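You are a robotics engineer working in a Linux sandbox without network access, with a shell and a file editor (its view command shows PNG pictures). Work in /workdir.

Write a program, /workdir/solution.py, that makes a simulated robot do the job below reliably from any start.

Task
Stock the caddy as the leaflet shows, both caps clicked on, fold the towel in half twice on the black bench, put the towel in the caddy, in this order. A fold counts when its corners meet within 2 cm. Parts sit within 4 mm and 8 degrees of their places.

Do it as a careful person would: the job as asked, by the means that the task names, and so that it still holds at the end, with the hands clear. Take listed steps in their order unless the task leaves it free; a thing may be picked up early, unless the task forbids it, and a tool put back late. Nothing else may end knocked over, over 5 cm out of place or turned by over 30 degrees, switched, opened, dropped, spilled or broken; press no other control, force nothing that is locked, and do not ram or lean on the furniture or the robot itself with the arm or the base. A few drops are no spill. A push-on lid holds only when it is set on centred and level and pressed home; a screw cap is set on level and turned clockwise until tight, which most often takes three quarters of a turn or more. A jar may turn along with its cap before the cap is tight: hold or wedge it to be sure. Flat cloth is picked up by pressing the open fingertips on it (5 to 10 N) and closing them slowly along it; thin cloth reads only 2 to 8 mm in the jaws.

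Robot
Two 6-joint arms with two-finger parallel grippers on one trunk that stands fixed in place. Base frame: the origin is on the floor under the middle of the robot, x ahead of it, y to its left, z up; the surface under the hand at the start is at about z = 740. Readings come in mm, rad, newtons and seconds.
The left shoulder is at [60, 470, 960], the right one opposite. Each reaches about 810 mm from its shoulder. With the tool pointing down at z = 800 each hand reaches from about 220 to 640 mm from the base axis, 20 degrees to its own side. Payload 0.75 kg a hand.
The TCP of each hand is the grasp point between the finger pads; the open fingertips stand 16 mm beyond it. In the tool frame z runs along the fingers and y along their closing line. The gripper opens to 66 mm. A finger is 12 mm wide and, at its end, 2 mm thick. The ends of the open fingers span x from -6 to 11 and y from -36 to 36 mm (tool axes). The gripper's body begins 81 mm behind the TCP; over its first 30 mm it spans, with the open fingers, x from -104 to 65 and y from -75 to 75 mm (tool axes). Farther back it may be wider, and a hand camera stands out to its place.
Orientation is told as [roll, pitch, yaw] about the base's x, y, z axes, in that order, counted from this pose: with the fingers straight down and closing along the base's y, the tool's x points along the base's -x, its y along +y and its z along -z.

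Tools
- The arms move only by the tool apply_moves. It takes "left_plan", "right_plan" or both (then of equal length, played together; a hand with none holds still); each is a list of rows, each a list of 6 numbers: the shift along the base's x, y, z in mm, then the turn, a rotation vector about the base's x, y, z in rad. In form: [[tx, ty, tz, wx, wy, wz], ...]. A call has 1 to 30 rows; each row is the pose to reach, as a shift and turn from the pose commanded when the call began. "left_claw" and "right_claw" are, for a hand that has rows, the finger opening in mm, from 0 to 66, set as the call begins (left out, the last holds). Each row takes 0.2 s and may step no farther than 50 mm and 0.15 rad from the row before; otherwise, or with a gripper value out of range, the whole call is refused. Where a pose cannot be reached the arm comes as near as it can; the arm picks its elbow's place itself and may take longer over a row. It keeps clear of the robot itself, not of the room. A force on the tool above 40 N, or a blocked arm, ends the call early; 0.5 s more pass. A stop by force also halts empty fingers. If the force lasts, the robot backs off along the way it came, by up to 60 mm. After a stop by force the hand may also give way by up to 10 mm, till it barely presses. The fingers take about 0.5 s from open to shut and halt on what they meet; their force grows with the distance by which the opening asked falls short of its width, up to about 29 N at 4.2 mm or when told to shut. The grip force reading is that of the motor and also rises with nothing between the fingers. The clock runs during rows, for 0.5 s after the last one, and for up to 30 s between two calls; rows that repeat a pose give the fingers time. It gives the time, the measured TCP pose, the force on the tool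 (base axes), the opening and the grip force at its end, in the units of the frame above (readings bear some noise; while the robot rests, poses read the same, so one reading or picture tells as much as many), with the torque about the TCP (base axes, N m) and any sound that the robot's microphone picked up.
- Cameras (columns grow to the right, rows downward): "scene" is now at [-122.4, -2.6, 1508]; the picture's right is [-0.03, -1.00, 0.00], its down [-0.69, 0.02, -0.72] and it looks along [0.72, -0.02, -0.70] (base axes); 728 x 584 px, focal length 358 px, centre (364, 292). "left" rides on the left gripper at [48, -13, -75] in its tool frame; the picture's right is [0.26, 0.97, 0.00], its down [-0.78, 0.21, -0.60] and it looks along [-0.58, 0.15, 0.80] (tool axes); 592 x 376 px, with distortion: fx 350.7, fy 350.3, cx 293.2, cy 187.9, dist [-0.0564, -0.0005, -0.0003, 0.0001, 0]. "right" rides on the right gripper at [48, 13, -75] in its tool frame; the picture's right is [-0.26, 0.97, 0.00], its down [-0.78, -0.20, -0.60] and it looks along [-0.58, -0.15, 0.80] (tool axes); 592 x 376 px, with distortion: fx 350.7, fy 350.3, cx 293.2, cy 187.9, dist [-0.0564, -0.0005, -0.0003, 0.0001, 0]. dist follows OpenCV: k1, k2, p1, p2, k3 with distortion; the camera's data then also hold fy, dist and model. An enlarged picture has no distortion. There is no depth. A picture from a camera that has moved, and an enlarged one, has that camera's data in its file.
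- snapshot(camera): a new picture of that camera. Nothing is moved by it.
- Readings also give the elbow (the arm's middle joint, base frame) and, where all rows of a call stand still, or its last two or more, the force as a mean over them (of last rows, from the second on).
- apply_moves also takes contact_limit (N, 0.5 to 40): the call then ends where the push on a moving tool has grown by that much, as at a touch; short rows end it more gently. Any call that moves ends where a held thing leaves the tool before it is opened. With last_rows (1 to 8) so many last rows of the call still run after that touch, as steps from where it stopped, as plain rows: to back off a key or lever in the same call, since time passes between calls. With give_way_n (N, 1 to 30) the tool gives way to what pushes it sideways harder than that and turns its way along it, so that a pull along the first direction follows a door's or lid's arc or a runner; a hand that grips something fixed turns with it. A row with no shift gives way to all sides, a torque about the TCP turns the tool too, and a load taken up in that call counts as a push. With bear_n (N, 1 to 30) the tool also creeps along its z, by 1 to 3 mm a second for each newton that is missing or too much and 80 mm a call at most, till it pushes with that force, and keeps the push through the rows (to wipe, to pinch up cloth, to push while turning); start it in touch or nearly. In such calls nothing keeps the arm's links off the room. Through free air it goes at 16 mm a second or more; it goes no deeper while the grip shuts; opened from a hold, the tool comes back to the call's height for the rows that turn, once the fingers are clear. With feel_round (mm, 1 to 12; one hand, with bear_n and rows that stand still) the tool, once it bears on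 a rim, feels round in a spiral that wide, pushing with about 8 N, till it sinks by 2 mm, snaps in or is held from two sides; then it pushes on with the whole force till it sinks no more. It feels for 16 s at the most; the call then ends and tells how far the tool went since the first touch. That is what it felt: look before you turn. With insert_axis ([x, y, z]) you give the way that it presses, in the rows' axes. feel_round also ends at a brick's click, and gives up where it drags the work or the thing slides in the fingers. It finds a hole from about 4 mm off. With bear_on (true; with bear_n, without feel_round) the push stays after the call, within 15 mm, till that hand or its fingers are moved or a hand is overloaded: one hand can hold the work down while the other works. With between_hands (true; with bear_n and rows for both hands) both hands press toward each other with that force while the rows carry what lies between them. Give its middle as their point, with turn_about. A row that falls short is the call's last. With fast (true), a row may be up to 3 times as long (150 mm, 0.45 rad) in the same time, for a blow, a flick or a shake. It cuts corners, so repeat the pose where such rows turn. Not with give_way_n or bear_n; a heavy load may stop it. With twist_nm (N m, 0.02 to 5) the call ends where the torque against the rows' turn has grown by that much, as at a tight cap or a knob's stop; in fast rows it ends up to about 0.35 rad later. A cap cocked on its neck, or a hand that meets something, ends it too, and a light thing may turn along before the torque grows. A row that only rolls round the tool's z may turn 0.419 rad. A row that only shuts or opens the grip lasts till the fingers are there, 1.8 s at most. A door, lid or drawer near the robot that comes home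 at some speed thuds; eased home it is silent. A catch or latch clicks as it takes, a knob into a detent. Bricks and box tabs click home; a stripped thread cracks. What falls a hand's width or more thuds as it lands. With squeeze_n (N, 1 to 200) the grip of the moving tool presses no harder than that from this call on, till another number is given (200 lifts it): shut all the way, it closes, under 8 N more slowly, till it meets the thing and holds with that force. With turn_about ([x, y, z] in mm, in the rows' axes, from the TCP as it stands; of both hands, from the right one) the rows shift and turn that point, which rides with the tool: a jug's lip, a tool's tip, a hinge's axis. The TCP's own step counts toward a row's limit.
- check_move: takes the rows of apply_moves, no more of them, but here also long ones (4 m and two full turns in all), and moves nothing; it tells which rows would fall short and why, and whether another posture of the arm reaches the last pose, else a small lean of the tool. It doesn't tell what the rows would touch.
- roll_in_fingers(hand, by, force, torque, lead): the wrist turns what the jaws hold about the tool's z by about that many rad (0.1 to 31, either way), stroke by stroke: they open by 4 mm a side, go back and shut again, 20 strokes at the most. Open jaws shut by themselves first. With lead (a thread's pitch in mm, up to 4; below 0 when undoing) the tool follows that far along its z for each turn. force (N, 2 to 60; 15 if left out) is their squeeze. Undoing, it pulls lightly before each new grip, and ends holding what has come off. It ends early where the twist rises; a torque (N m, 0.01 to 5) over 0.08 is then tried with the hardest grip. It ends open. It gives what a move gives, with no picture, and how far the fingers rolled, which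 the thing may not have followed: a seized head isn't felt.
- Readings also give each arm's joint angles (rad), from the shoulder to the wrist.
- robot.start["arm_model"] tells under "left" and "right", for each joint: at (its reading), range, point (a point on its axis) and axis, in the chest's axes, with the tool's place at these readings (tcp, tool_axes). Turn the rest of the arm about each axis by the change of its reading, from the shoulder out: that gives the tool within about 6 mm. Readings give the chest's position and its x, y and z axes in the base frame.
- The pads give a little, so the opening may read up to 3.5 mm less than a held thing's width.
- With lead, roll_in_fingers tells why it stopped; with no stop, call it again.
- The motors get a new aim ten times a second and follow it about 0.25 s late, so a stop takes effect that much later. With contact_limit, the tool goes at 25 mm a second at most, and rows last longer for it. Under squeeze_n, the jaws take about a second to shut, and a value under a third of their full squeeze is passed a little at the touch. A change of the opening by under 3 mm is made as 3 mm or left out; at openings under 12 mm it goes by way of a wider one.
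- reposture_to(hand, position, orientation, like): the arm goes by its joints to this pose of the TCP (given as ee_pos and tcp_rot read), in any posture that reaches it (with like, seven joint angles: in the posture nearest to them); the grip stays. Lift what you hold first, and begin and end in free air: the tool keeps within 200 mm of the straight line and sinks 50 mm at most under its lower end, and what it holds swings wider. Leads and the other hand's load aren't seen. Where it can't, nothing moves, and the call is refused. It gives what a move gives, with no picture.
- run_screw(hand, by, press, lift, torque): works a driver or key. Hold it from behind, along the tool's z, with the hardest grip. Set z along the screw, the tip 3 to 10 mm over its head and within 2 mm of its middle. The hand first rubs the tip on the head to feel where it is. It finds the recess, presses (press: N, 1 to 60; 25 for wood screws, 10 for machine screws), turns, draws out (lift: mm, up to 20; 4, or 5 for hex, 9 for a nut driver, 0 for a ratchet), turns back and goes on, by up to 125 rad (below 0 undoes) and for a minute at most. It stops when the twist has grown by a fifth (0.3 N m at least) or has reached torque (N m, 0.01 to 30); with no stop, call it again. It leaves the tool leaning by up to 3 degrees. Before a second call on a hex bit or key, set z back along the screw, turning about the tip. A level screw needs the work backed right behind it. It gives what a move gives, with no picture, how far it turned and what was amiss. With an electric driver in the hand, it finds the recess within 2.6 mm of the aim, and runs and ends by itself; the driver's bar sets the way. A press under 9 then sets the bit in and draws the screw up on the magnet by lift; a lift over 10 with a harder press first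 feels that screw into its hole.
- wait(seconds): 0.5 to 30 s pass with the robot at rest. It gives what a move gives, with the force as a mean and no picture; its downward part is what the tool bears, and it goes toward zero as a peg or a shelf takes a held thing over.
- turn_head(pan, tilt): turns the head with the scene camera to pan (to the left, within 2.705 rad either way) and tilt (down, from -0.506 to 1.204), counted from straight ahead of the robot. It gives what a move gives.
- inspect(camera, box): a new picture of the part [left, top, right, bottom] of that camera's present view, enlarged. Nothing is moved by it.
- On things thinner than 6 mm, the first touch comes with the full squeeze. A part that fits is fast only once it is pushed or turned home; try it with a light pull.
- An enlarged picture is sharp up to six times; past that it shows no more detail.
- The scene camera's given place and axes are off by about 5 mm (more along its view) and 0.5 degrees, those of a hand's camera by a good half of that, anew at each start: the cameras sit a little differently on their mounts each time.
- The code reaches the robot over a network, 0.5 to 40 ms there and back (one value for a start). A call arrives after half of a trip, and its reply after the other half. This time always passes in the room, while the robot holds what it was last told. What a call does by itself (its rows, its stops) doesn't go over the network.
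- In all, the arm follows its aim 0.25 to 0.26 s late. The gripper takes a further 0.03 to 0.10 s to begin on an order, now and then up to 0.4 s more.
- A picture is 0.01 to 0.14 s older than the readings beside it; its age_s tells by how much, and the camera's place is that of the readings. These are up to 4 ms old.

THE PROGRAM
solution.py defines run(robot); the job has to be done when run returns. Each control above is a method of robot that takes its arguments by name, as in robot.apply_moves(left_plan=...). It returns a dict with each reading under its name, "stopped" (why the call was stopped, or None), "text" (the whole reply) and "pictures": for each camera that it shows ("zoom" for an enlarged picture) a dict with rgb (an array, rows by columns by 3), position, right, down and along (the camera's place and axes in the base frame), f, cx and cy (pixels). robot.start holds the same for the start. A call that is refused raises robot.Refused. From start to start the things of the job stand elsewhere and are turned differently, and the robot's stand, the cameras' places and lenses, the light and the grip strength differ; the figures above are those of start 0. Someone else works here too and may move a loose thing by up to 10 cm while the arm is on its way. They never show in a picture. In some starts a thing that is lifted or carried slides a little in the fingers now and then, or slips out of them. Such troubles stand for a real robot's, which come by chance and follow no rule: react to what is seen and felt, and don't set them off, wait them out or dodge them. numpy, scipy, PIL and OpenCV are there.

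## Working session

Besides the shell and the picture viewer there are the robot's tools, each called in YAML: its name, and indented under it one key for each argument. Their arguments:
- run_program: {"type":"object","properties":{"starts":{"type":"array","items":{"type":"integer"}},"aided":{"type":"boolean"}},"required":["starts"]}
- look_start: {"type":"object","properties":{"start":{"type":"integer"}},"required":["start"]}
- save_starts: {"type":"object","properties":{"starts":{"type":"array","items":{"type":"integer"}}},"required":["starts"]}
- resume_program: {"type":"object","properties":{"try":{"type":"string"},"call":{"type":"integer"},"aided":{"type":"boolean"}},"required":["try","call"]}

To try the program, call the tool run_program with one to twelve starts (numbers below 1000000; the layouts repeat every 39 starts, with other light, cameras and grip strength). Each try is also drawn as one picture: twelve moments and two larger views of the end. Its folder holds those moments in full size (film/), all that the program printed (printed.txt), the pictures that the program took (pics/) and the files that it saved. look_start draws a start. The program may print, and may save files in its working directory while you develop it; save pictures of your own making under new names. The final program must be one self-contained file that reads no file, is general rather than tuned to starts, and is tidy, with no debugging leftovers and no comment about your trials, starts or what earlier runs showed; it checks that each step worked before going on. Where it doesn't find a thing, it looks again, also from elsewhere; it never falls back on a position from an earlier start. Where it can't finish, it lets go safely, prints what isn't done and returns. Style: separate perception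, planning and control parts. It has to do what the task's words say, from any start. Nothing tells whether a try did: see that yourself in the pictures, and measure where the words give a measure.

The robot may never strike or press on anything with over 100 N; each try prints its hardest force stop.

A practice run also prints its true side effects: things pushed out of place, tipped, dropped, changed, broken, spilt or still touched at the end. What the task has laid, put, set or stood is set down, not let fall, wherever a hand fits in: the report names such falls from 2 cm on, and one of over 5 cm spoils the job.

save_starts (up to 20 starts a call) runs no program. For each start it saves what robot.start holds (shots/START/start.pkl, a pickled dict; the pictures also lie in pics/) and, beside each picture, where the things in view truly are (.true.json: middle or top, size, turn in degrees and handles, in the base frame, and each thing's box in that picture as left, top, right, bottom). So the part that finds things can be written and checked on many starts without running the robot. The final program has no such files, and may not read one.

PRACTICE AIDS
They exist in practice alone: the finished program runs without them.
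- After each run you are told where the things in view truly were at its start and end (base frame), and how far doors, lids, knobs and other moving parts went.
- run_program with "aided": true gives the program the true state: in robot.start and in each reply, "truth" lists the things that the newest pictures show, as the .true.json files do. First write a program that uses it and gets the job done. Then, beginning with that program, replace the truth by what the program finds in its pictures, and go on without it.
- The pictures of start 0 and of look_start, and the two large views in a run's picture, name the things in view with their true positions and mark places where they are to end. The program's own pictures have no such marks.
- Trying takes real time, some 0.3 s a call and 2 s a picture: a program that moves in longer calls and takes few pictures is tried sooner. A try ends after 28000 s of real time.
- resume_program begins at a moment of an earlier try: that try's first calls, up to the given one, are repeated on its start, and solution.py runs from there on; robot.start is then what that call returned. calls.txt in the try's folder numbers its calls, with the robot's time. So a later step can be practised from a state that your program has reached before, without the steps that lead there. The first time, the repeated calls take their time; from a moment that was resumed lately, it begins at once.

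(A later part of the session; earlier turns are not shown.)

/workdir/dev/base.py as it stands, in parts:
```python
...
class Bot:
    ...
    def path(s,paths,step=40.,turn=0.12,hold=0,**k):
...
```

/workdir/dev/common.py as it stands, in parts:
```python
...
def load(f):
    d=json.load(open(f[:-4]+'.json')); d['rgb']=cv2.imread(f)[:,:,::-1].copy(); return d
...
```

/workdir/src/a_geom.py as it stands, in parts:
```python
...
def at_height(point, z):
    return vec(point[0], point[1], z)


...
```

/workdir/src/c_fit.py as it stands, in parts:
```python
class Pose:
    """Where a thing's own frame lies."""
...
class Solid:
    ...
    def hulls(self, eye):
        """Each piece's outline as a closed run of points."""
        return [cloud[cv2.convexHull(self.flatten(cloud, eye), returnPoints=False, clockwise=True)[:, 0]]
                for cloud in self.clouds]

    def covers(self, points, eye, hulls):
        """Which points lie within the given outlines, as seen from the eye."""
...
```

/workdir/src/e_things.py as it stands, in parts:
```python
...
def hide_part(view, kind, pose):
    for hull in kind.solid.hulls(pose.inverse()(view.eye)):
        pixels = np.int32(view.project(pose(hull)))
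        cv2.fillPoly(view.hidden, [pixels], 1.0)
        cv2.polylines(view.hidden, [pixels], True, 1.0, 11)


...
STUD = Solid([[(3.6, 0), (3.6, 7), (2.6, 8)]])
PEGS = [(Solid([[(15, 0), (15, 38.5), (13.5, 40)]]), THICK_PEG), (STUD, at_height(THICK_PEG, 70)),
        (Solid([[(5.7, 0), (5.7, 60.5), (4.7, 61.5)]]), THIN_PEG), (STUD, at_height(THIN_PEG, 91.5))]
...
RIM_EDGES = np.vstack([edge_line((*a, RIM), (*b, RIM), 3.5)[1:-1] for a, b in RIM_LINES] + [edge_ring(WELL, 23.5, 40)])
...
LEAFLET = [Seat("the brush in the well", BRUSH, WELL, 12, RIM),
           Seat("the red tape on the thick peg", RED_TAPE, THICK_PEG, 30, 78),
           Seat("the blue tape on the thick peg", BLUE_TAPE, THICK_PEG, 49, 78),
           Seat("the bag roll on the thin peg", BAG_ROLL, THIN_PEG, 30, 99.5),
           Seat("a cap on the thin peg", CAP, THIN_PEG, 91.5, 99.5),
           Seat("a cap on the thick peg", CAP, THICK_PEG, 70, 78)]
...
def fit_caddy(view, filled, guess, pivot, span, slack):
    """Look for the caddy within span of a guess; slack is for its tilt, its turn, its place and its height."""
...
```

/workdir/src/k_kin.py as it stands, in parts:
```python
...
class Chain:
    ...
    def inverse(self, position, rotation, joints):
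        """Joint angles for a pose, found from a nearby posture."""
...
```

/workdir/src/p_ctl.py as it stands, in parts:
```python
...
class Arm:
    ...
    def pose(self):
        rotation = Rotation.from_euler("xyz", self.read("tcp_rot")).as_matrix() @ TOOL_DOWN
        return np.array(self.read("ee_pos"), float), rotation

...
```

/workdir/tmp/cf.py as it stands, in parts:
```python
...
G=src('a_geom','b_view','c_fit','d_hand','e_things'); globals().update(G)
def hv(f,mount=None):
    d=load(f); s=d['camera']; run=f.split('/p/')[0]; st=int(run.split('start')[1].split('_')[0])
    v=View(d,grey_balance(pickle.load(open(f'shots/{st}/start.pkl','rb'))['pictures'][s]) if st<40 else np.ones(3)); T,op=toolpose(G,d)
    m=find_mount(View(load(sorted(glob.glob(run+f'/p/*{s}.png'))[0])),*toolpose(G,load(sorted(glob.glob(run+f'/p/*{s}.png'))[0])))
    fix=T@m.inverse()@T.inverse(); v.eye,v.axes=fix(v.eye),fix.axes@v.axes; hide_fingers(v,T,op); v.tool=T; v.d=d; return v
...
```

```bash
cd /workdir && cat src/m_plan.py src/k_kin.py src/d_hand.py src/a_geom.py src/b_view.py
```

```text
STAND_FRONT, STAND_TOP = 190.0, 835.0
FULL_STRETCH = 0.968


def fingertip(rotation):
    """From the TCP to the lowest point between the fingertips."""
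    return rotation @ vec(2.5 + 5.5 * np.clip(-6 * rotation[2, 0], -1, 1), 0, 16)


def hand_points(opening):
    """Points on the fingers, the gripper's body and the cameras, in the tool frame."""
    points = []
    for z in (16, 11, 5, -3, -13, -25, -40, -55, -70):
        back, front = np.interp(z, [-70, -55, 16], [-20, -30, -3]), np.interp(z, [-70, -55, -20, 16], [20, 27, 16, 8])
        for y in (opening / 2, opening / 2 + np.interp(z, [-42, 16], [25, 2])):
            points += [(x, side * y, z) for x in (back, (back + front) / 2, front) for side in (-1, 1)]
    points += [(x, y, -81) for x in (-40, -5, 30) for y in range(-75, 76, 25)]
    points += [(x, y, z) for x, z in ((52, -72), (62, -76), (66, -86), (52, -100), (38, -86)) for y in (-25, 0, 25)]
    points += [(x, y, -88) for x in (-104, -75) for y in (-21, 21)]
    return np.array(points, float)


def part_points(kind, foot):
    return foot + edge_ring(np.zeros(3), kind.solid.radius, 12)[:, :3]


class Obstacles:
    """What stands on the bench, as upright posts."""

    def __init__(self):
        self.posts = np.zeros((0, 4))

    def add(self, tops, radius):
        tops = np.reshape(tops, (-1, 3))
        self.posts = np.vstack([self.posts, np.c_[tops, np.full(len(tops), radius)]])

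    def add_part(self, kind, foot):
        for cloud in kind.solid.clouds:
            self.add(foot + cloud[:, 2].max() * UP, np.linalg.norm(cloud[:, :2], axis=1).max())

    def add_caddy(self, pose):
        self.add(pose(RIM_EDGES[::4, :3]), 6.0)
        self.add(pose([WELL, THICK_PEG, THIN_PEG]), 38.0)
        self.add(pose([at_height(THICK_PEG, 88), at_height(THIN_PEG, 110)]), 20.0)

    def add_towel(self, towel, near):
        spots = at_height(near, towel.top) + grid(64, 64, 0, step=4.0)
        self.add([spot for spot in spots if 2 < towel.depth(spot) < 36], 3.0)

    def shift(self, by):
        self.posts[:, :3] += by

    def clearance(self, points):
        """The least distance of these points from the posts and the robot's stand."""
        middle = points.mean(0)[:2]
        span = np.linalg.norm(points[:, :2] - middle, axis=1).max()
        posts = self.posts[np.linalg.norm(self.posts[:, :2] - middle, axis=1) < span + 70]
        points = points[points[:, 2] < STAND_TOP + 40]
        aside = np.linalg.norm(points[:, None, :2] - posts[:, :2], axis=2) - posts[:, 3]
        gaps = np.r_[np.c_[aside.ravel(), (points[:, None, 2] - posts[:, 2]).ravel()],
                     points[:, ::2] - [STAND_FRONT, STAND_TOP]]
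        return float(np.min(np.linalg.norm(np.maximum(gaps, 0), axis=1) + np.minimum(gaps.max(1), 0), initial=30.0))


class Grasp:
    """How the hand stands to a part that it takes; shift moves the grip off the part's middle."""

    def __init__(self, kind, yaw, lean, shift=0.0):
        self.kind, self.yaw, self.lean, self.shift = kind, yaw, lean, shift
        self.rotation = tool_axes(yaw, lean)
        self.opening = min(66.0, kind.width + 16)
        pad = self.rotation @ vec(2, 0, 9 if kind.solid.height < 30 else 4)
        self.offset = at_height(shift * along(yaw) - pad, kind.tips - fingertip(self.rotation)[2])
        self.near = max(20.0, kind.solid.height + 8 - kind.tips)
        self.hover = max(self.near + 15, 76 - kind.tips)

    def tcp(self, foot, rise=0.0):
        """The TCP at a part with this foot, drawn back along the fingers till it is higher by rise."""
        return foot + self.offset + rise * self.rotation[:, 2] / self.rotation[2, 2]

    def clearance(self, foot, obstacles):
        hand = hand_points(self.opening) @ self.rotation.T
        body = hand[hand @ self.rotation[:, 2] < -60] + self.offset
        return min(body[:, 2].min() - 6, obstacles.clearance(np.vstack([hand + self.tcp(foot, rise) for rise in (0, 15, 30, 50)])))

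    def stretch(self, chain, foot):
        return max(chain.stretch(self.tcp(foot, rise), self.rotation) for rise in (0, self.hover))


def plan_grasps(chain, kind, foot, obstacles, onward, shifts=(0.0,)):
    """Grasps that are in reach and clear, the best first; onward(lean) is a lean's cost for what follows."""
    outward, options = chain.outward(foot), []
    for lean in np.arange(-10, 28) * 0.04:
        for swing in np.radians(np.arange(-105, 106, 7.5)):
            for shift in shifts:
                cost = abs(lean) + onward(lean) + 0.2 * abs(swing) + 0.03 * abs(shift)
                options.append((cost, outward + swing, lean, shift))
    ranked, best = [], np.inf
    for cost, *shape in sorted(options):
        if cost >= best + 0.4 or cost == np.inf:
            break
        grasp = Grasp(kind, *shape)
        stretch = grasp.stretch(chain, foot)
        if stretch < FULL_STRETCH:
            clearance = grasp.clearance(foot, obstacles)
            if clearance > 2:
                cost += 0.006 * max(0.0, 14 - clearance) ** 2 + 8 * max(0.0, stretch - 0.95)
                ranked.append((cost, len(ranked), grasp))
                best = min(ranked)[0]
    return [grasp for _, _, grasp in sorted(ranked)]


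class Relay:
    """The spots on the towel where one hand can leave a part for the other."""

    def __init__(self, giver, taker, towel, obstacles):
        spots = [spot for spot in towel.middle + grid(200, 200, 0, step=12.0) if towel.depth(spot) > 50]
        self.spots = [spot for spot in spots if spot[0] > STAND_FRONT + 90
                      and obstacles.clearance(spot + edge_ring(20 * UP, 45, 10)[:, :3]) > 18]
        if not self.spots:
            raise Failure("there is no room on the towel to pass a part on")
        self.leans = np.array([[arm.chain.least_lean(arm.offset(spot) + 10 * UP) for spot in self.spots]
                               for arm in (giver, taker)]).clip(-1, 2)

    def costs(self, lean):
        giving, taking = self.leans
        return 10 * np.maximum(giving - lean, 0) + 1.3 * np.maximum(taking, 0) + 0.05 * np.maximum(giving - lean, taking)

    def cost(self, lean):
        return float(self.costs(lean).min())

    def spot(self, lean):
        return self.spots[int(np.argmin(self.costs(lean)))]


def plan_carry(kind, start, goal, obstacles):
    """The lowest level at which a part's foot gets from one place to another.

    start and goal each give the part's foot and the tool's Pose.
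    """
    (foot, tool), (end, end_tool) = start, goal
    hand = tool(hand_points(kind.width)) - foot
    swing = turn_of(end_tool.axes @ tool.axes.T)
    lowest = max(foot[2], end[2]) + 18
    for level in np.arange(lowest, BENCH + 140, 10.0):
        shares = np.linspace(0, 1, 2 + int(norm(end - foot) / 15))
        feet = [at_height(foot + share * (end - foot), level) for share in shares]
        if all(obstacles.clearance(np.vstack([part_points(kind, at), hand @ turn(share * swing).T + at])) > 10
               for at, share in zip(feet, shares)):
            return level
    return BENCH + 140


# ======================================================================
# Planning
# ======================================================================

class Chain:
    """Kinematics of one arm, and how its soft joints trail their aim."""

    MOVING = [0, 1, 3, 4, 5, 6]

    def __init__(self, start, side):
        model = start["arm_model"][side]
        origin, axes = np.array(start["chest position"]), np.array(start["chest axes"])
        self.home = np.array(model["at"])[self.MOVING]
        self.limits = np.array(model["range"])[self.MOVING]
        self.points = np.array(model["point"])[self.MOVING] @ axes + origin
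        self.axes = [unit(a) for a in np.array(model["axis"])[self.MOVING] @ axes]
        self.tcp = np.array(model["tcp"]) @ axes + origin
        self.tool = turn(turn_of((np.array(model["tool_axes"]) @ axes).T))
        self.shoulder = self.points[1]
        self.hand_length = norm(self.tcp - self.points[4])
        self.length = norm(self.points[2] - self.shoulder) + norm(self.points[4] - self.points[2])

    def stretch(self, position, rotation):
        """How far the wrist is from the shoulder at this pose, as a share of the arm's length."""
        return norm(position - self.hand_length * rotation[:, 2] - self.shoulder) / self.length

    def least_lean(self, point):
        """How far the tool has to lean away from the shoulder to reach a point with ease."""
        leans, offset = np.arange(-0.3, 1.2, 0.02), point - self.shoulder
        wrist = np.hypot(norm(offset[:2]) - self.hand_length * np.sin(leans), offset[2] + self.hand_length * np.cos(leans))
        return min(leans[wrist < 0.95 * self.length], default=np.inf)

    def leaning(self, tips, yaw, tilt=np.eye(3), toward=None):
        """Tool axes at this yaw and tilt that lean no more than it takes to get the fingertips to a point.

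        They lean toward the given heading, or else toward the yaw, which keeps both fingertips level.
        """
        hinge = np.cross(along(yaw if toward is None else toward), UP)
        choices = [tilt @ turn(lean * hinge) @ tool_axes(yaw) for lean in np.arange(0, 1.0, 0.02)]
        return min(choices, key=lambda axes: max(0.955, self.stretch(tips - fingertip(axes), axes)))

    def reaching(self, tips, yaw):
        """Like leaning, but straight away from the shoulder, where the arm's readings err alike."""
        return self.leaning(tips, yaw, toward=self.outward(tips))

    def outward(self, point):
        return heading(point - self.shoulder)

    def forward(self, joints):
        """TCP, tool axes and Jacobian at these joint angles."""
        rot, shift, points, axes = np.eye(3), np.zeros(3), [], []
        for point, axis, angle in zip(self.points, self.axes, joints - self.home):
            points.append(rot @ point + shift)
            axes.append(rot @ axis)
            step = turn(axis * angle)
            shift = shift + rot @ (point - step @ point)
            rot = rot @ step
        tcp, axes = rot @ self.tcp + shift, np.array(axes)
        return tcp, rot @ self.tool, np.vstack([np.cross(axes, tcp - np.array(points)).T, axes.T])

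    def inverse(self, position, rotation, joints):
        """Joint angles for a pose, found from a nearby posture."""
        joints = np.array(joints, float)
        outward = position - self.hand_length * rotation[:, 2] - self.shoulder
        position = position - outward * max(0.0, 1 - 0.992 * self.length / norm(outward))
        for _ in range(25):
            tcp, axes, jacobian = self.forward(joints)
            error = np.r_[position - tcp, 200 * turn_of(rotation @ axes.T)]
            if np.abs(error).max() < 0.03:
                break
            jacobian[3:] *= 200
            step = np.linalg.solve(jacobian.T @ jacobian + 25 * np.eye(6), jacobian.T @ error)
            joints = np.clip(joints + step * min(1.0, 0.4 / np.abs(step).max()), *self.limits.T)
        return joints

    def trailing(self, position):
        """Per joint: its sag under gravity, and half the width of its friction band."""
        radius = norm((position - self.shoulder)[:2])
        sag = vec(0, 1.5 + 0.036 * radius, 9.5, 0, 1.5, 0)
        band = vec(4.5, 0.5 + 0.024 * radius, 8.5, 2.5, 2.0, 4.0)
        return sag / 1000, band / 1000


def finger_corners(opening, side):
    """A finger's outline in the tool frame, as the hand camera sees it: outer edge, tip, inner edge."""
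    corners = np.array([[15.4, 17.8, -20.0], [8.5, 0.5, 16.3], [-1.5, 0.15, 15.3], [-20.8, 5.7, -35.0]])
    return (corners + [0, opening / 2, 0]) * [1, side, 1]


def finger_edges(opening):
    runs = []
    for side in (-1, 1):
        corners = finger_corners(opening, side)[::side]
        runs += [edge_line(a, b, min(2.6, norm(b - a) / 7))[1:-1] for a, b in zip(corners, corners[1:])]
    return np.vstack(runs)


def find_mount(view, tool, opening):
    """Where the fingers appear in the tool frame: the error of the hand camera's given place."""
    edges, darkness = finger_edges(opening), -2 * np.log(view.value + 10)
    rough, contrast = search_pose(view, edges, tool, (8, 8, 10), 1.3, darkness)
    pose, agreeing, seen = fit_pose(view, lambda eye: edges, rough, vec(48, 0, -75), (5, 4, 3, 3),
                                    [0.005] * 3 + [3.0] * 3, darkness)
    return tool.inverse() @ pose if contrast > 0.6 and agreeing > 0.6 * seen else None


def hide_fingers(view, tool, opening):
    for side in (-1, 1):
        outer, near, far, inner = finger_corners(opening, side)
        wedge = [outer, near, far, inner, inner + [0, 0, -12], inner + [5, 60 * side, -12], outer + [6, 45 * side, 0]]
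        pixels = np.int32(view.project(tool(wedge)))
        cv2.fillPoly(view.hidden, [pixels], 1.0)
        cv2.polylines(view.hidden, [pixels], True, 1.0, 9)


def grey_balance(picture):
    """Gains that take out a camera's colour cast."""
    view = View(picture)
    greys = view.rgb[(view.saturation < 0.22) & (view.value > 35) & (view.value < 160)]
    if len(greys) < 500:
        return np.ones(3)
    grey = np.median(greys, 0)
    return np.clip(grey.mean() / grey, 0.88, 1.12)


"""Stocks the clean-up caddy, folds the towel twice and lays it in the caddy.

Lengths are in mm, angles in rad, places in the robot's base frame.
The file has four parts: geometry, perception, planning and control.
"""
import copy

import cv2
import numpy as np
from scipy.spatial.transform import Rotation

# ======================================================================
# Geometry
# ======================================================================

UP = np.array([0.0, 0.0, 1.0])
TOOL_DOWN = np.diag([-1.0, 1.0, -1.0])
SIDES = {"left": 1.0, "right": -1.0}


class Failure(Exception):
    """A step cannot be done."""


def vec(*values):
    return np.array(values, float)


def norm(v):
    return float(np.linalg.norm(v))


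def unit(v):
    return np.asarray(v, float) / max(norm(v), 1e-9)


def turn(w):
    """Rotation matrix of a rotation vector."""
    return cv2.Rodrigues(np.asarray(w, float))[0]


def turn_of(matrix):
    """Rotation vector of a rotation matrix."""
    return Rotation.from_matrix(matrix).as_rotvec()


def turn_between(a, b):
    """The smallest rotation that takes direction a to direction b."""
    axis = np.cross(unit(a), unit(b))
    return turn(unit(axis) * np.arctan2(norm(axis), unit(a) @ unit(b)))


def heading(v):
    return float(np.arctan2(v[1], v[0]))


def along(angle):
    return vec(np.cos(angle), np.sin(angle), 0.0)


def wrap(angle):
    return (angle + np.pi) % (2 * np.pi) - np.pi


def at_height(point, z):
    return vec(point[0], point[1], z)


def tool_axes(yaw, lean=0.0, roll=0.0):
    """Tool orientation: the fingers lean toward the heading yaw and close across it."""
    return turn([0, 0, yaw]) @ turn([0, -lean, 0]) @ turn([roll, 0, 0]) @ TOOL_DOWN


# ======================================================================
# Perception
# ======================================================================

class View:
    """A picture together with its camera."""

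    def __init__(self, picture, balance=(1.0, 1.0, 1.0)):
        self.eye = np.array(picture["position"], float)
        self.axes = turn(turn_of(np.array([picture["right"], picture["down"], picture["along"]], float).T))
        self.focal = vec(picture["f"], picture.get("fy", picture["f"]))
        self.centre = vec(picture["cx"], picture["cy"])
        self.bend = np.array(picture.get("dist", [0.0, 0.0]), float)[:2]
        self.size = np.array(picture["rgb"].shape[1::-1])
        self.rgb = cv2.GaussianBlur(picture["rgb"].astype(np.float32) * np.float32(balance), (0, 0), 0.8)
        self.tones = np.sqrt(self.rgb + 4)
        self.hue, self.saturation, self.value = cv2.split(cv2.cvtColor(self.rgb, cv2.COLOR_RGB2HSV))
        self.hidden = np.zeros(self.hue.shape, np.float32)

    def swell(self, flat):
        square = np.minimum((flat ** 2).sum(-1, keepdims=True), 2.5)
        return 1 + self.bend[0] * square + self.bend[1] * square ** 2

    def project(self, points):
        local = (np.asarray(points, float) - self.eye) @ self.axes
        flat = local[..., :2] / np.maximum(local[..., 2:], 1.0)
        return flat * self.swell(flat) * self.focal + self.centre

    def rays(self, pixels):
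        flat = bent = (np.asarray(pixels, float) - self.centre) / self.focal
        for _ in range(4):
            flat = bent / self.swell(flat)
        return np.concatenate([flat, np.ones_like(flat[..., :1])], -1) @ self.axes.T

    def at_level(self, pixels, z):
        """Where the rays through these pixels meet a level plane."""
        rays = self.rays(pixels)
        return self.eye + rays * (z - self.eye[2]) / np.minimum(rays[..., 2:], -1e-3)

    def scale(self, point):
        """Pixels to a mm at this point."""
        return self.focal[0] / max((point - self.eye) @ self.axes[:, 2], 20.0)

    def shows(self, pixels, margin=3):
        return ((pixels > margin) & (pixels < self.size - margin)).all(-1)

    @staticmethod
    def sample(image, pixels):
        grid = (pixels - 0.5).astype(np.float32).reshape(len(pixels), -1, 2)
        values = cv2.remap(image, grid, None, cv2.INTER_LINEAR, borderMode=cv2.BORDER_REPLICATE)
        return values.reshape(pixels.shape[:-1] + image.shape[2:])

    def tint(self, low, high, least_saturation, least_value=22.0):
        """From 0 to 1, how well each pixel's hue lies between low and high degrees."""
        away = np.abs((self.hue - (low + high) / 2 + 180) % 360 - 180) - (high - low) / 2
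        return (np.clip(0.5 - away / 4, 0, 1) * np.clip(0.5 + (self.saturation - least_saturation) / 0.1, 0, 1)
                * np.clip(0.5 + (self.value - least_value) / 10, 0, 1))
```

```bash
cd /workdir && cat tmp/a6.py; echo ------; cat tmp/a9.py; echo -----; cat tmp/a8.py; echo ----; cat tmp/cf.py; cat dev/res.sh dev/pm.sh; ls runs | tail -40 | tr '\n' ' '
```

```text
import sys; sys.path.insert(0,'/workdir/tmp')
from cf import *
import ast
def L(s): return np.array(ast.literal_eval(re.search(r'\[[^\]]*\]',s).group(0)))
cases=[]
for run in sorted(glob.glob('runs/037_*')+glob.glob('runs/038_*')):
    lines=open(run+'/log.txt').read().split('\n'); nf=0; last=0; skew=None; cnt={}
    for i,l in enumerate(lines):
        if l.startswith(' # '): last=int(l.split()[1])
        if l.startswith('skew'): skew=turn(np.radians(L(l)))
        if l.startswith('seated'):
            m=L(l); q=l.split(']')[1].split()
            if float(q[1])*min(1,float(q[2]))>.2 and norm(m[:2])<6 and abs(m[2])<6: nf=min(nf+1,5)
        if l.startswith('above') and lines[i+2].startswith('true miss') and int(lines[i+2].split()[-1])<6:
            cnt[nf]=cnt.get(nf,0)+1
            if cnt[nf]>3: continue
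            f=f'{run}/p/{last+1:03d}_right.png'
            if not glob.glob(f): continue
            v=hv(f); T=v.tool; v.eye=skew@(v.eye-T.origin)+T.origin; v.axes=skew@v.axes; v.tool=Pose(T.origin,skew@T.axes)
            seat=LEAFLET[nf]; k=seat.kind
            c=fit_part(v,k,Pose(v.tool(L(lines[i-1]))),(8,2,10),(.06,4,4)); hide_part(v,k,c.pose)
            g=Pose(L(l)-L(l.split(' d ')[1]),turn(np.radians(float(l.split('yaw ')[1].split()[0]))*UP))
            s=fit_caddy(v,LEAFLET[:nf],g,at_height(seat.foot,seat.top),8,(.004,.02,4,1.5))
            cases.append(dict(f=f,nf=nf,skew=skew,c=(c.pose.origin,c.pose.axes),g=(g.origin,g.axes),s=(s.pose.origin,s.pose.axes),share=s.share,t=L(lines[i+2]),tilt=int(lines[i+2].split()[-1])))
pickle.dump(cases,open('tmp/cases.pkl','wb'))
------
import sys; sys.path.insert(0,'/workdir/tmp')
from cf import *
cases=pickle.load(open('tmp/cases.pkl','rb')); rows=[]; ims=[]
for d in cases:
    nf=d['nf']
    if nf<4: continue
    v=hv(d['f']); skew=d['skew']; T=v.tool; v.eye=skew@(v.eye-T.origin)+T.origin; v.axes=skew@v.axes
    c=Pose(*d['c']); hide_part(v,CAP,c); seat=LEAFLET[nf]; below=LEAFLET[{4:3,5:2}[nf]]; solid=below.kind.solid; top=below.foot+solid.height*UP
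    edges=np.vstack([edge_ring(top,r,72) for r in (solid.radius,solid.core)])
    s=Pose(*d['s']); r=[nf,*(s.inverse()(c.origin)-seat.foot-d['t'])]
    pose,ag,seen=fit_pose(v,lambda eye:edges,s,top,(9,7,5,4,3),[1e-3]*3+[3,3,.01])
    r+=[ag/max(seen,1),seen,*(pose.inverse()(c.origin)-seat.foot-d['t'])]; rows.append(r)
    if len(rows)%9==0: ims.append(dots(v,pose(edges[:,:3]),col=(0,0,255))[:420,350:850])
R=np.array(rows)
for k in (4,5):
    r=R[R[:,0]==k]; print(k,len(r),'global',r[:,1:4].mean(0),r[:,1:4].std(0),'rim',r[:,6:9].mean(0),r[:,6:9].std(0),np.abs(r[:,6:9]).max(0),'share',np.percentile(r[:,4],[0,10,50]),'seen',np.percentile(r[:,5],[0,10,50]))
mont(ims[:8],'tmp/m.png',4,350)
for d,r in zip([d for d in cases if d['nf']>=4],R):
    if r[0]==4: print(d['f'][5:].replace('_right.png','').replace('start',''),d['t'],d['tilt'],r[1:4].round(1),r[4].round(2),int(r[5]),r[6:8].round(1))
-----
import glob,re,sys,ast,numpy as np
def L(s): return np.array(ast.literal_eval(re.search(r'\[[^\]]*\]',s).group(0)))
out={}
for run in sorted(sum((glob.glob(f'runs/{r}_*') for r in sys.argv[1:]),[])):
    try: lines=open(run+'/log.txt').read().split('\n')
    except: continue
    for i,l in enumerate(lines):
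        if l.startswith('true miss') and lines[i-1].startswith('line up') and i+3<len(lines):
            k=[j for j in range(i+1,i+4) if "'bear_n': 16" in lines[j] or 'snap' in lines[j]]
            if not k or any(x.startswith('held') for x in lines[i+1:k[0]]): continue
            t=L(l); tilt=int(l.split()[-1])
            if tilt>6: continue
            r='S' if 'snap' in lines[k[0]] else 's' if 'snap' in lines[k[0]+1] else 'X'
            out.setdefault(round(t[0]),[]).append(f'{r}{t[1]:+.0f}')
for k in sorted(out): print(k,' '.join(sorted(out[k])))
----
import sys; sys.path.insert(0,'dev')
from common import *
G=src('a_geom','b_view','c_fit','d_hand','e_things'); globals().update(G)
def hv(f,mount=None):
    d=load(f); s=d['camera']; run=f.split('/p/')[0]; st=int(run.split('start')[1].split('_')[0])
    v=View(d,grey_balance(pickle.load(open(f'shots/{st}/start.pkl','rb'))['pictures'][s]) if st<40 else np.ones(3)); T,op=toolpose(G,d)
    m=find_mount(View(load(sorted(glob.glob(run+f'/p/*{s}.png'))[0])),*toolpose(G,load(sorted(glob.glob(run+f'/p/*{s}.png'))[0])))
    fix=T@m.inverse()@T.inverse(); v.eye,v.axes=fix(v.eye),fix.axes@v.axes; hide_fingers(v,T,op); v.tool=T; v.d=d; return v
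if __name__=='__main__':
  ims=[]
  for f,g in [('runs/027_start10/p/017_right.png',(408,-409)),('runs/027_start23/p/017_right.png',(411,-384))]:
    v=hv(f); s=fit_caddy(v,[],Pose([*g,740]),THICK_PEG,36,(.06,.06,12,8)); print(s.foot,s.share)
    ims.append(dots(v,s.pose(caddy_edges(s.pose.inverse()(v.eye),[])[:,:3])))
  mont(ims,'tmp/m.png',2,950)
#!/bin/bash
# usage: res.sh runprefix [pattern]
cd /workdir/runs; for d in ${1}_*; do echo "$(grep -h VARIANT $d/log.txt | awk '{printf "%02d",$2}') $d $(grep -hE "^(${2:-RES})" $d/log.txt | sed 's/RES//; s/\.0\b//g; s/, /,/g' | tr '\n' '|')"; done | sort
#!/bin/bash
# dev/pm.sh RUN TAG out [cols width] : montage of zooms logged with TAG, ordered by variant
cd /workdir
for d in runs/$1_*; do v=$(grep -m1 VARIANT $d/log.txt | awk '{printf "%02d",$2}'); for n in $(grep "^$2" $d/log.txt | awk '{printf "%03d\n",$2}'); do echo $v $(ls $d/p/${n}_*.png); done; done | sort -s -k1,1 | cut -d' ' -f2 > tmp/l
python3 dev/mont.py ${4:-4} ${5:-400} $(cat tmp/l); cp tmp/m.png tmp/$3.png
035_start37 035_start452 035_start62 035_start9 036_start1 036_start101 036_start15 036_start179 036_start218 036_start23 036_start27 036_start335 036_start37 036_start452 036_start62 036_start9 037_start12 037_start13 037_start17 037_start26 037_start3 037_start31 037_start32 037_start35 037_start36 037_start5 037_start6 037_start8 038_start0 038_start1 038_start12 038_start2 038_start26 038_start3 038_start32 038_start4 038_start5 038_start6 038_start7 038_start9 
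```

```bash
cd /workdir && cat > tmp/a10.py <<'EOF'
import sys; sys.path.insert(0,'/workdir/tmp')
from cf import *
cases=pickle.load(open('tmp/cases.pkl','rb')); rows={}
def mk(mode):
    def caddy_edges(eye, filled):
        solids = PEGS + [(seat.kind.solid, seat.foot) for seat in filled]
        runs = [RIM_EDGES] + [solid.edges(eye - foot)[::3 if solid is STUD else 1] + np.r_[foot, 0, 0, 0] for solid, foot in solids]
        owners = np.repeat(np.arange(-1, len(solids)), [len(run) for run in runs])
        edges = np.vstack(runs)
        hidden = np.zeros(len(edges), bool)
        for i, (solid, foot) in enumerate(solids):
            under = (edges[:, 2] < foot[2] + solid.height - 0.5) & (owners != i)
            hidden[under] |= solid.covers(edges[under, :3] - foot, eye - foot, solid.hulls(eye - foot))
            if i>=4 and (i-4) in mode: hidden[owners==i]=True
        return edges[~hidden]
    return caddy_edges
modes={'all':(), 'nobag':(3,), 'none':(0,1,2,3,4), 'nobrushbag':(0,3)}
for d in cases:
    nf=d['nf']
    if nf<3: continue
    v=hv(d['f']); skew=d['skew']; T=v.tool; v.eye=skew@(v.eye-T.origin)+T.origin; v.axes=skew@v.axes
    c=Pose(*d['c']); seat=LEAFLET[nf]; hide_part(v,seat.kind,c)
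    for name,mode in modes.items():
        G['caddy_edges']=mk(mode)
        s=fit_caddy(v,LEAFLET[:nf],Pose(*d['g']),at_height(seat.foot,seat.top),8,(.004,.02,4,1.5))
        rows.setdefault((nf,name),[]).append([*(s.pose.inverse()(c.origin)-seat.foot-d['t']),s.share,s.seen])
for k,r in sorted(rows.items()):
    r=np.array(r); print(k,len(r),'mean',r[:,:3].mean(0).round(1),'sd',r[:,:3].std(0).round(1),'max',np.abs(r[:,:2]).max(0).round(1),'share',np.percentile(r[:,3],[0,10,50]).round(2),'seen',np.percentile(r[:,4],[0,50]))
EOF
time python3 tmp/a10.py
```

```text
(3, 'all') 36 mean [-3.3  1.1  0.3] sd [2.2 1.9 0.9] max [12.   9.3] share [0.36 0.63 0.74] seen [ 69.  174.5]
(3, 'nobag') 36 mean [-3.3  1.1  0.3] sd [2.2 1.9 0.9] max [12.   9.3] share [0.36 0.63 0.74] seen [ 69.  174.5]
(3, 'nobrushbag') 36 mean [-3.3  1.1  0.3] sd [2.2 1.9 0.9] max [12.   9.3] share [0.36 0.66 0.78] seen [ 69. 163.]
(3, 'none') 36 mean [-2.6  0.7 -0.1] sd [1.  1.2 0.9] max [5.7 5.6] share [0.73 0.78 0.84] seen [ 16. 103.]
(4, 'all') 49 mean [-1.4 -0.4  0.3] sd [2.6 5.  1. ] max [15.1 34.2] share [0.42 0.55 0.68] seen [ 93. 178.]
(4, 'nobag') 49 mean [-1.5 -0.2  0.2] sd [2.9 5.  1. ] max [17.3 34.6] share [0.48 0.59 0.7 ] seen [ 40. 151.]
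(4, 'nobrushbag') 49 mean [-1.4 -0.2  0.2] sd [2.8 5.  1. ] max [17.3 34.6] share [0.48 0.59 0.72] seen [ 40. 143.]
(4, 'none') 49 mean [-1.1 -0.4 -0.1] sd [2.7 4.8 0.9] max [16.1 33.4] share [0.41 0.7  0.78] seen [34. 78.]
(5, 'all') 35 mean [-0.2  0.3  0.6] sd [0.7 0.6 0.7] max [1.9 1.6] share [0.54 0.59 0.65] seen [158. 200.]
(5, 'nobag') 35 mean [-0.3  0.4  0.5] sd [1.1 0.7 0.8] max [3.5 1.4] share [0.38 0.58 0.63] seen [125. 162.]
(5, 'nobrushbag') 35 mean [-0.5  0.4  0.4] sd [0.7 0.8 0.9] max [1.9 2.3] share [0.51 0.64 0.72] seen [ 85. 115.]
(5, 'none') 35 mean [-1.1 -0.6 -0.2] sd [3.4 2.6 1.5] max [12.2 11.1] share [0.34 0.55 0.79] seen [28. 40.]
real	1m2.707s
user	1m1.765s
sys	0m0.946s
```

```bash
cd /workdir && cat >> tmp/a10.py <<'EOF'
pickle.dump(rows,open('tmp/rows.pkl','wb'))
cs=[d for d in cases if d['nf']==4]
for d,a,b,c in zip(cs,rows[4,'all'],rows[4,'nobag'],rows[4,'none']): print(d['f'][5:].replace('_right.png','').replace('start',''),d['t'].round(1),d['tilt'],np.round(a[:2],1),np.round(b[:2],1),np.round(c[:2],1),round(c[3],2),c[4])
EOF
python3 tmp/a10.py | tail -49
```

```text
037_12/p/331 [ 2.6 -0.4 14.5] 1 [-0.4  0.1] [-0.3  0.5] [-0.8  0.3] 0.79 85
037_12/p/336 [ 1.6 -1.4 17.5] 1 [-0.9  0.1] [-0.9  0.5] [-1.   0.6] 0.72 87
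037_12/p/341 [ 1.6 -2.4 16.5] 1 [-0.8  1.1] [-0.8  1.4] [-1.1  1.6] 0.71 87
037_13/p/325 [-0.4 -2.4 18.5] 2 [-2.5 -1. ] [-2.  -0.7] [-1.7 -1. ] 0.79 76
037_13/p/330 [ 1.6  1.6 14.5] 2 [-1.7 -1.1] [-1.4 -0.9] [-1.4 -1.1] 0.81 80
037_13/p/335 [ 1.6  0.6 14.5] 1 [-1.5 -1.7] [-1.2 -1.4] [-1.2 -1.5] 0.87 75
037_17/p/278 [ 2.6  1.6 17.5] 0 [-0.6  0.7] [-0.3  0.9] [-0.9  0.9] 0.81 83
037_17/p/283 [-1.4 -2.4 10.5] 2 [-0.   0.6] [0.1 0.9] [-0.7  0.8] 0.81 78
037_17/p/286 [-0.4 -1.4 15.5] 1 [-0.4  0.9] [-0.5  1.2] [-1.2  1.1] 0.85 80
037_26/p/346 [-3.7 -1.2 15.5] 4 [-1.9  1.5] [-1.1  1.7] [0.4 1.8] 0.8 70
037_26/p/351 [ 0.3 -0.2 16.5] 3 [-1.7  1.1] [-1.2  1.3] [0.1 1.3] 0.81 67
037_3/p/296 [ 3.6 -0.4 16.5] 1 [-1.8  0.4] [-2.1  0.4] [-0.1 -0.2] 0.57 89
037_3/p/298 [ 0.6 -0.4 14.5] 1 [-1.5  0.1] [-1.9  0.2] [-1.9 -0.3] 0.82 83
037_31/p/302 [ 2.6 -2.4 17.5] 1 [-0.   0.4] [0.  0.6] [-0.4  0.8] 0.75 77
037_31/p/307 [ 0.6 -0.4 15.5] 1 [-0.4  0.6] [-0.6  0.7] [-2.2  1. ] 0.74 76
037_35/p/266 [ 1.6 -0.4 15.5] 1 [-1.6 -0.7] [-1.5 -0.5] [ 0.1 -1. ] 0.75 77
037_36/p/277 [ 2.6 -0.4 17.5] 1 [-2.5  1.4] [-2.4  1.7] [-3.7  1.6] 0.69 68
037_36/p/282 [ 1.6 -3.4 15.5] 2 [-1.9  0.9] [-2.4  0.9] [-3.7  0.9] 0.64 67
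037_36/p/284 [ 1.6 -0.4 14.5] 1 [-1.7  0.4] [-1.2  0.6] [-2.2  0.8] 0.87 67
037_6/p/268 [ 0.6 -0.4 16.5] 2 [ 0.3 -0.8] [-1.4  0.6] [ 0.3 -0.2] 0.74 42
037_8/p/292 [ 1.6  0.6 14.5] 0 [-0.4 -0.8] [-2.7  0.3] [-0.2 -0.8] 0.72 80
038_0/p/296 [ 1.6 -0.4 15.5] 1 [-3.1 -0. ] [-2.6  0.5] [-2.2  0.1] 0.81 78
038_0/p/301 [ 2.6 -0.4 13.5] 0 [-2.7  0.6] [-2.4  1.1] [-1.6  0.8] 0.82 76
038_1/p/291 [ 1.6 -0.4 16.5] 1 [-1.4  2.4] [-2.3  2.2] [-1.9  1.7] 0.81 80
038_1/p/296 [ 1.6 -3.4 14.5] 1 [-0.9  1.7] [-2.   1.5] [-0.8  1.3] 0.78 81
038_1/p/301 [ 0.6 -1.4 12.5] 2 [-1.2  1.7] [-1.8  1.7] [-0.7  1.7] 0.76 82
038_12/p/346 [ 3.6  0.6 15.5] 1 [-1.4  1. ] [-1.3  1.2] [-0.9  1.2] 0.77 82
038_12/p/349 [ 0.6 -0.4 14.5] 0 [-0.7  1.1] [-1.1  1.4] [-0.7  1.3] 0.79 85
038_2/p/302 [ 2.6 -0.4 14.5] 1 [-1.8 -0.2] [-2.2 -0.1] [-1.3 -0.2] 0.78 76
038_26/p/331 [-1.4  0.6 15.5] 4 [-3.6  0.1] [-3.5  0.2] [-3.2 -0.3] 0.7 74
038_26/p/334 [ 3.6 -0.4 15.5] 3 [-3.  -0.3] [-2.8 -0.1] [-0.9 -0.1] 0.76 67
038_26/p/371 [-25.8  40.6  12.5] 5 [ 15.1 -34.2] [ 17.3 -34.6] [ 16.1 -33.4] 0.41 34
038_3/p/296 [ 2.6  1.6 17.5] 1 [-3.8 -0.5] [-3.8 -0.4] [-3.1 -0.9] 0.68 85
038_3/p/301 [ 1.6  0.6 14.5] 2 [-3.4  0.3] [-3.5  0.3] [-3.3 -0.3] 0.73 84
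038_3/p/304 [ 2.6 -0.4 15.5] 1 [-1.5  0.3] [-3.   0.3] [-0.2  0. ] 0.76 86
038_32/p/303 [-0.4 -3.4 16.5] 3 [-2.6 -1.3] [-2.5 -1.1] [-3.1 -0.9] 0.81 70
038_32/p/308 [ 2.6  2.6 15.5] 2 [-2.1 -0.9] [-2.2 -0.9] [-3.  -0.8] 0.82 76
038_32/p/311 [ 2.6  1.6 15.5] 2 [-2.2 -1.7] [-2.3 -1.6] [-3.1 -1.4] 0.77 71
038_4/p/305 [ 2.6  0.6 14.5] 1 [-1.4 -0.1] [-1.1  0.4] [-0.5  0.3] 0.85 72
038_4/p/308 [ 2.6  0.6 14.5] 1 [-2.2 -0.1] [-1.7  0.4] [-1.   0.4] 0.79 78
038_5/p/303 [ 2.6 -1.4 18.5] 1 [-1.4 -0.1] [-0.8  1.2] [-0.8 -0.1] 0.78 83
038_5/p/308 [ 0.6  0.6 14.5] 2 [-3.   0.9] [-3.   0.9] [-1.7  0.5] 0.74 84
038_5/p/310 [ 3.6 -1.4 14.5] 1 [-3.2  0.5] [-3.   0.7] [-2.1  0.6] 0.81 79
038_6/p/268 [ 1.6 -0.4 15.5] 2 [-2.6  0.5] [-2.6  1. ] [-1.7  0.5] 0.91 54
038_6/p/362 [ 1.  -3.4 15.5] 1 [-2.7  1.4] [-2.4  1.6] [-0.8  1.2] 0.71 80
038_6/p/367 [ 3.8 -1.2 17.5] 1 [-3.1  1. ] [-2.8  1. ] [-1.5  0.8] 0.72 78
038_7/p/295 [ 1.6 -1.4 14.5] 2 [-3.2 -0.3] [-2.4  0.6] [-2.6 -0.6] 0.79 75
038_7/p/300 [ 2.6  0.6 15.5] 2 [-2.5 -0.4] [-2.9 -0.2] [-1.9 -0.9] 0.8 76
038_9/p/299 [ 1.6 -1.4 14.5] 2 [-0.7  0.9] [-1.5  1.4] [-0.1  1.2] 0.86 87
```

```bash
cd /workdir && python3 tmp/a8.py 027 028 029 030 031 037 038; grep -n -A40 "^line up" runs/038_start32/log.txt | awk -F'[-:]' '$1>0' | sed -n '/# 30[0-9] /,$p' | cut -c1-330 | head -70
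```

```text
-14 X+44
-9 X-26
-8 X-29
-7 X-26
-2 s+2
-1 S-1 X+11 X+8
0 S+0 S+1 S+2 S+3 S-0 S-0 S-1 S-1 S-1 S-2 S-2 X+9 s-2
1 S+0 S+0 S+0 S+0 S+1 S+2 S-0 S-0 S-0 S-1 S-1 S-1 S-2 X+1 X+11 X+9 X-1 s-0 s-1 s-1
2 S+1 S+1 S+2 S-0 S-0 S-1 S-1 S-1 S-2 S-2 S-2 X+2 X-0 X-0 s+1 s-0
3 S+1 S+1 S-0 X+2 X+4 X-0 s+1 s-0
4 S-1 X-0 X-1
433- # 304 307.5 apply R [528.8, -498.9, 869.7] F [-8.4, 0.2, -0.6] op 36.8  
434- # 305 308.2 apply R [529.4, -499.1, 867.4] F [-10.7, 0.7, -0.4] op 36.8  
435- # 306 308.9 apply R [527.8, -498.5, 867.7] F [-4.1, 0.5, -1.9] op 36.8  
436- # 307 309.7 apply R [529.0, -497.8, 868.1] F [7.9, -0.8, -2.9] op 36.8  
437-settled 3 [1.41]
438-held cap [3.24, 0.42, 19.67] d [0.23, 0.16, -0.2] dax [-0.08, -0.33, 0.01] q 0.98 0.85 46 true [526.0, -498.0, 847.0] 2
439-above [364.2, -423.9, 741.6] yaw -0.3 tilt 0.1 q 0.8 0.92 167 d [-0.09, -0.05, -0.08] true [361.0, -426.0, 744.0] -90.0
440:line up miss [0.48, 1.59, 14.93] tilt 0.6
441-true miss [2.6, 2.6, 15.5] 2
442- # 309 310.6 apply R [529.4, -499.5, 868.4] F [11.5, -0.9, -2.4] op 36.8  
443- # 310 311.4 apply R [528.4, -499.4, 868.3] F [-3.4, -1.0, -1.0] op 36.8  
444-settled 1 [0.24]
445-held cap [3.28, 0.5, 19.87] d [0.04, 0.08, 0.21] dax [-0.37, 0.04, 0.01] q 1.0 0.84 46 true [526.0, -499.0, 847.0] 2
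446-above [363.7, -424.0, 741.0] yaw -0.3 tilt 0.1 q 0.8 0.88 162 d [-0.48, 0.05, -0.41] true [361.0, -426.0, 744.0] -90.0
447:line up miss [0.44, -0.12, 15.34] tilt 0.26
448-true miss [2.6, 1.6, 15.5] 2
449- # 312 312.3 apply R [527.7, -500.6, 860.7] F [3.0, -0.8, 6.8] op 36.8  
450- # 313 318.3 apply R [527.6, -499.3, 851.9] F [-0.1, 0.5, 3.1] op 36.8 {'bear_n': 16, 'insert_axis': [0.0, 0.0, -1.0], 'feel_round': 5} ['the right tool went since the first touch: [-0.2, 1.5, -8.4]', 'stopped in row 4 (right hand): it sank and bears again, or is held from two sides; the commanded pose is now the measured on
451- # 314 335.6 apply R [527.4, -499.9, 851.3] F [-3.7, 0.2, 10.3] op 36.8 {'bear_n': 24, 'insert_axis': [0.0, 0.0, -1.0], 'feel_round': 4} ['the right tool went since the first touch: [-0.3, 0.0, -0.4]']
452- # 315 336.8 apply R [523.7, -499.3, 868.4] F [-1.6, -1.4, -4.1] op 36.8  
453- # 316 337.6 repos R [536.9, -500.3, 868.1] F [9.8, -1.2, -1.3] op 36.8 {'hand': 'right'} 
454-track [350.1, -419.4, 740.0] yaw -0.2 tilt 0.4 q 0.77 1.0 676 true [361.0, -427.0, 744.0] -90.0
455- # 318 339.1 apply R [524.8, -501.7, 868.6] F [-9.0, 1.8, -0.4] op 36.8  
456- # 319 339.8 apply R [524.8, -503.9, 868.8] F [-6.0, 0.2, 0.5] op 36.8  
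457-settled 1 [0.83]
458-held cap [4.41, 0.3, 18.64] d [1.14, -0.2, -1.23] dax [-5.44, 0.9, 0.49] q 1.0 0.89 45 true [522.0, -504.0, 850.0] 10
459-above [363.6, -424.7, 741.5] yaw -0.1 tilt 0.1 q 0.82 0.89 162 d [2.83, 3.64, -1.35] true [361.0, -427.0, 744.0] -90.0
460:line up miss [-4.61, -4.43, 16.92] tilt 5.61
461-true miss [-1.4, -2.4, 18.5] 10
462- # 321 341.1 apply R [527.8, -501.5, 867.9] F [11.0, -1.2, -2.1] op 36.8  
463- # 322 341.9 apply R [527.5, -499.1, 867.6] F [6.4, -0.5, -1.0] op 36.8  
464-settled 1 [0.7]
465-held cap [4.83, 0.3, 18.15] d [0.42, -0.01, -0.49] dax [-1.58, -0.35, 0.26] q 0.96 0.89 46 true [526.0, -498.0, 849.0] 4
466-above [363.4, -424.8, 740.8] yaw -0.3 tilt 0.1 q 0.85 0.88 142 d [-0.19, -0.42, -0.7] true [361.0, -427.0, 744.0] -90.0
467:line up miss [-0.22, 0.99, 16.57] tilt 1.73
468-true miss [2.6, 3.6, 17.5] 4
469- # 324 343.0 apply R [526.5, -500.3, 858.6] F [10.9, -2.2, -1.8] op 36.8  
470- # 325 353.8 apply R [526.3, -500.7, 849.8] F [0.8, 0.0, 3.7] op 36.8 {'bear_n': 16, 'insert_axis': [0.0, 0.0, -1.0], 'feel_round': 5} ['the right tool went since the first touch: [-3.8, 0.0, -8.2]', 'stopped in row 4 (right hand): it sank and bears again, or is held from two sides; the commanded pose is now the measured one
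471- # 326 371.1 apply R [526.0, -501.5, 849.3] F [-2.9, -0.9, 10.1] op 36.8 {'bear_n': 24, 'insert_axis': [0.0, 0.0, -1.0], 'feel_round': 4} ['the right tool went since the first touch: [-0.4, 0.1, -0.2]']
472- # 327 372.3 apply R [521.3, -500.4, 866.6] F [-0.5, -0.6, -4.1] op 36.8  
473- # 328 373.1 repos R [536.2, -501.3, 869.5] F [6.5, -0.8, -0.5] op 36.8 {'hand': 'right'} 
474-track [348.1, -418.9, 739.9] yaw -0.5 tilt 0.4 q 0.74 0.99 677 true [359.0, -426.0, 744.0] -90.0
475- # 330 374.7 apply R [523.8, -502.5, 868.1] F [-9.6, 1.6, -0.1] op 36.8  
476-settled 0 [0.81]
477-held cap [5.87, 0.07, 17.09] d [1.03, -0.22, -1.07] dax [-7.69, 0.6, 1.86] q 0.98 0.93 44 true [522.0, -502.0, 851.0] 12
478-above [361.3, -424.6, 741.2] yaw -0.5 tilt 0.2 q 0.88 0.89 139 d [0.64, 2.69, -2.11] true [359.0, -426.0, 744.0] -90.0
479:line up miss [-2.52, -2.16, 17.97] tilt 7.87
480-true miss [0.6, -1.4, 19.5] 12
481- # 332 376.2 apply R [523.3, -501.5, 865.9] F [9.5, -1.3, -2.6] op 36.8  
482- # 333 377.0 apply R [525.0, -501.5, 866.3] F [5.9, -0.9, 0.6] op 36.8  
483- # 334 377.7 apply R [523.4, -499.8, 865.8] F [1.9, -1.1, 0.5] op 36.8  
484-settled 2 [0.87]
485-held cap [6.32, 0.11, 16.07] d [0.45, 0.03, -1.01] dax [-1.62, -0.08, 0.54] q 1.0 0.92 44 true [523.0, -497.0, 849.0] 4
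486-above [362.0, -424.4, 740.5] yaw -1.0 tilt 0.2 q 0.89 0.8 109 d [0.57, -1.28, -0.83] true [359.0, -426.0, 744.0] -90.0
487:line up miss [-1.25, 1.95, 17.13] tilt 1.86
488-true miss [1.6, 3.6, 17.5] 4
489- # 336 378.8 apply R [523.8, -500.8, 864.3] F [10.7, -0.1, -2.1] op 36.8  
490- # 337 379.6 apply R [523.8, -500.8, 864.4] F [7.4, 0.6, -2.5] op 36.8  
491- # 338 380.4 apply R [523.1, -500.8, 864.0] F [-9.2, 1.2, 0.6] op 36.8  
492- # 339 381.2 apply R [523.8, -501.7, 863.0] F [-8.5, 1.2, 1.0] op 36.8  
493-settled 3 [0.74]
494-held cap [6.49, 0.45, 16.09] d [0.18, 0.35, 0.01] dax [-0.27, 0.0, 0.09] q 1.0 0.89 44 true [523.0, -499.0, 846.0] 3
495-above [362.4, -423.6, 740.3] yaw -1.2 tilt 0.2 q 0.88 0.79 103 d [0.38, 0.24, -0.15] true [359.0, -426.0, 744.0] -90.0
496:line up miss [-0.57, 0.2, 14.38] tilt 0.63
497-true miss [1.6, 1.6, 14.5] 3
498- # 341 382.1 apply R [524.4, -503.7, 856.2] F [0.7, -0.6, 3.7] op 36.8  
499- # 342 392.6 apply R [532.1, -503.7, 849.3] F [1.4, -0.2, 1.8] op 36.4 {'bear_n': 16, 'insert_axis': [0.0, 0.0, -1.0], 'feel_round': 5} ['the right tool went since the first touch: [6.5, 1.2, -6.2]', 'stopped in row 4 (right hand): it sank and bears again, or is held from two sides; the commanded pose is now the measured one
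500- # 343 401.9 apply R [541.6, -504.4, 785.9] F [-1.3, 0.9, 12.5] op 35.2 {'bear_n': 24, 'insert_axis': [0.0, 0.0, -1.0], 'feel_round': 4} ['the right tool went since the first touch: [4.1, 0.9, -60.1]']
501- # 344 404.3 apply R [536.6, -504.3, 863.9] F [-1.2, 0.1, -5.0] op 34.8  
502- # 345 405.1 repos R [548.6, -505.8, 868.9] F [-9.1, 0.8, 0.6] op 34.8 {'hand': 'right'} 
```

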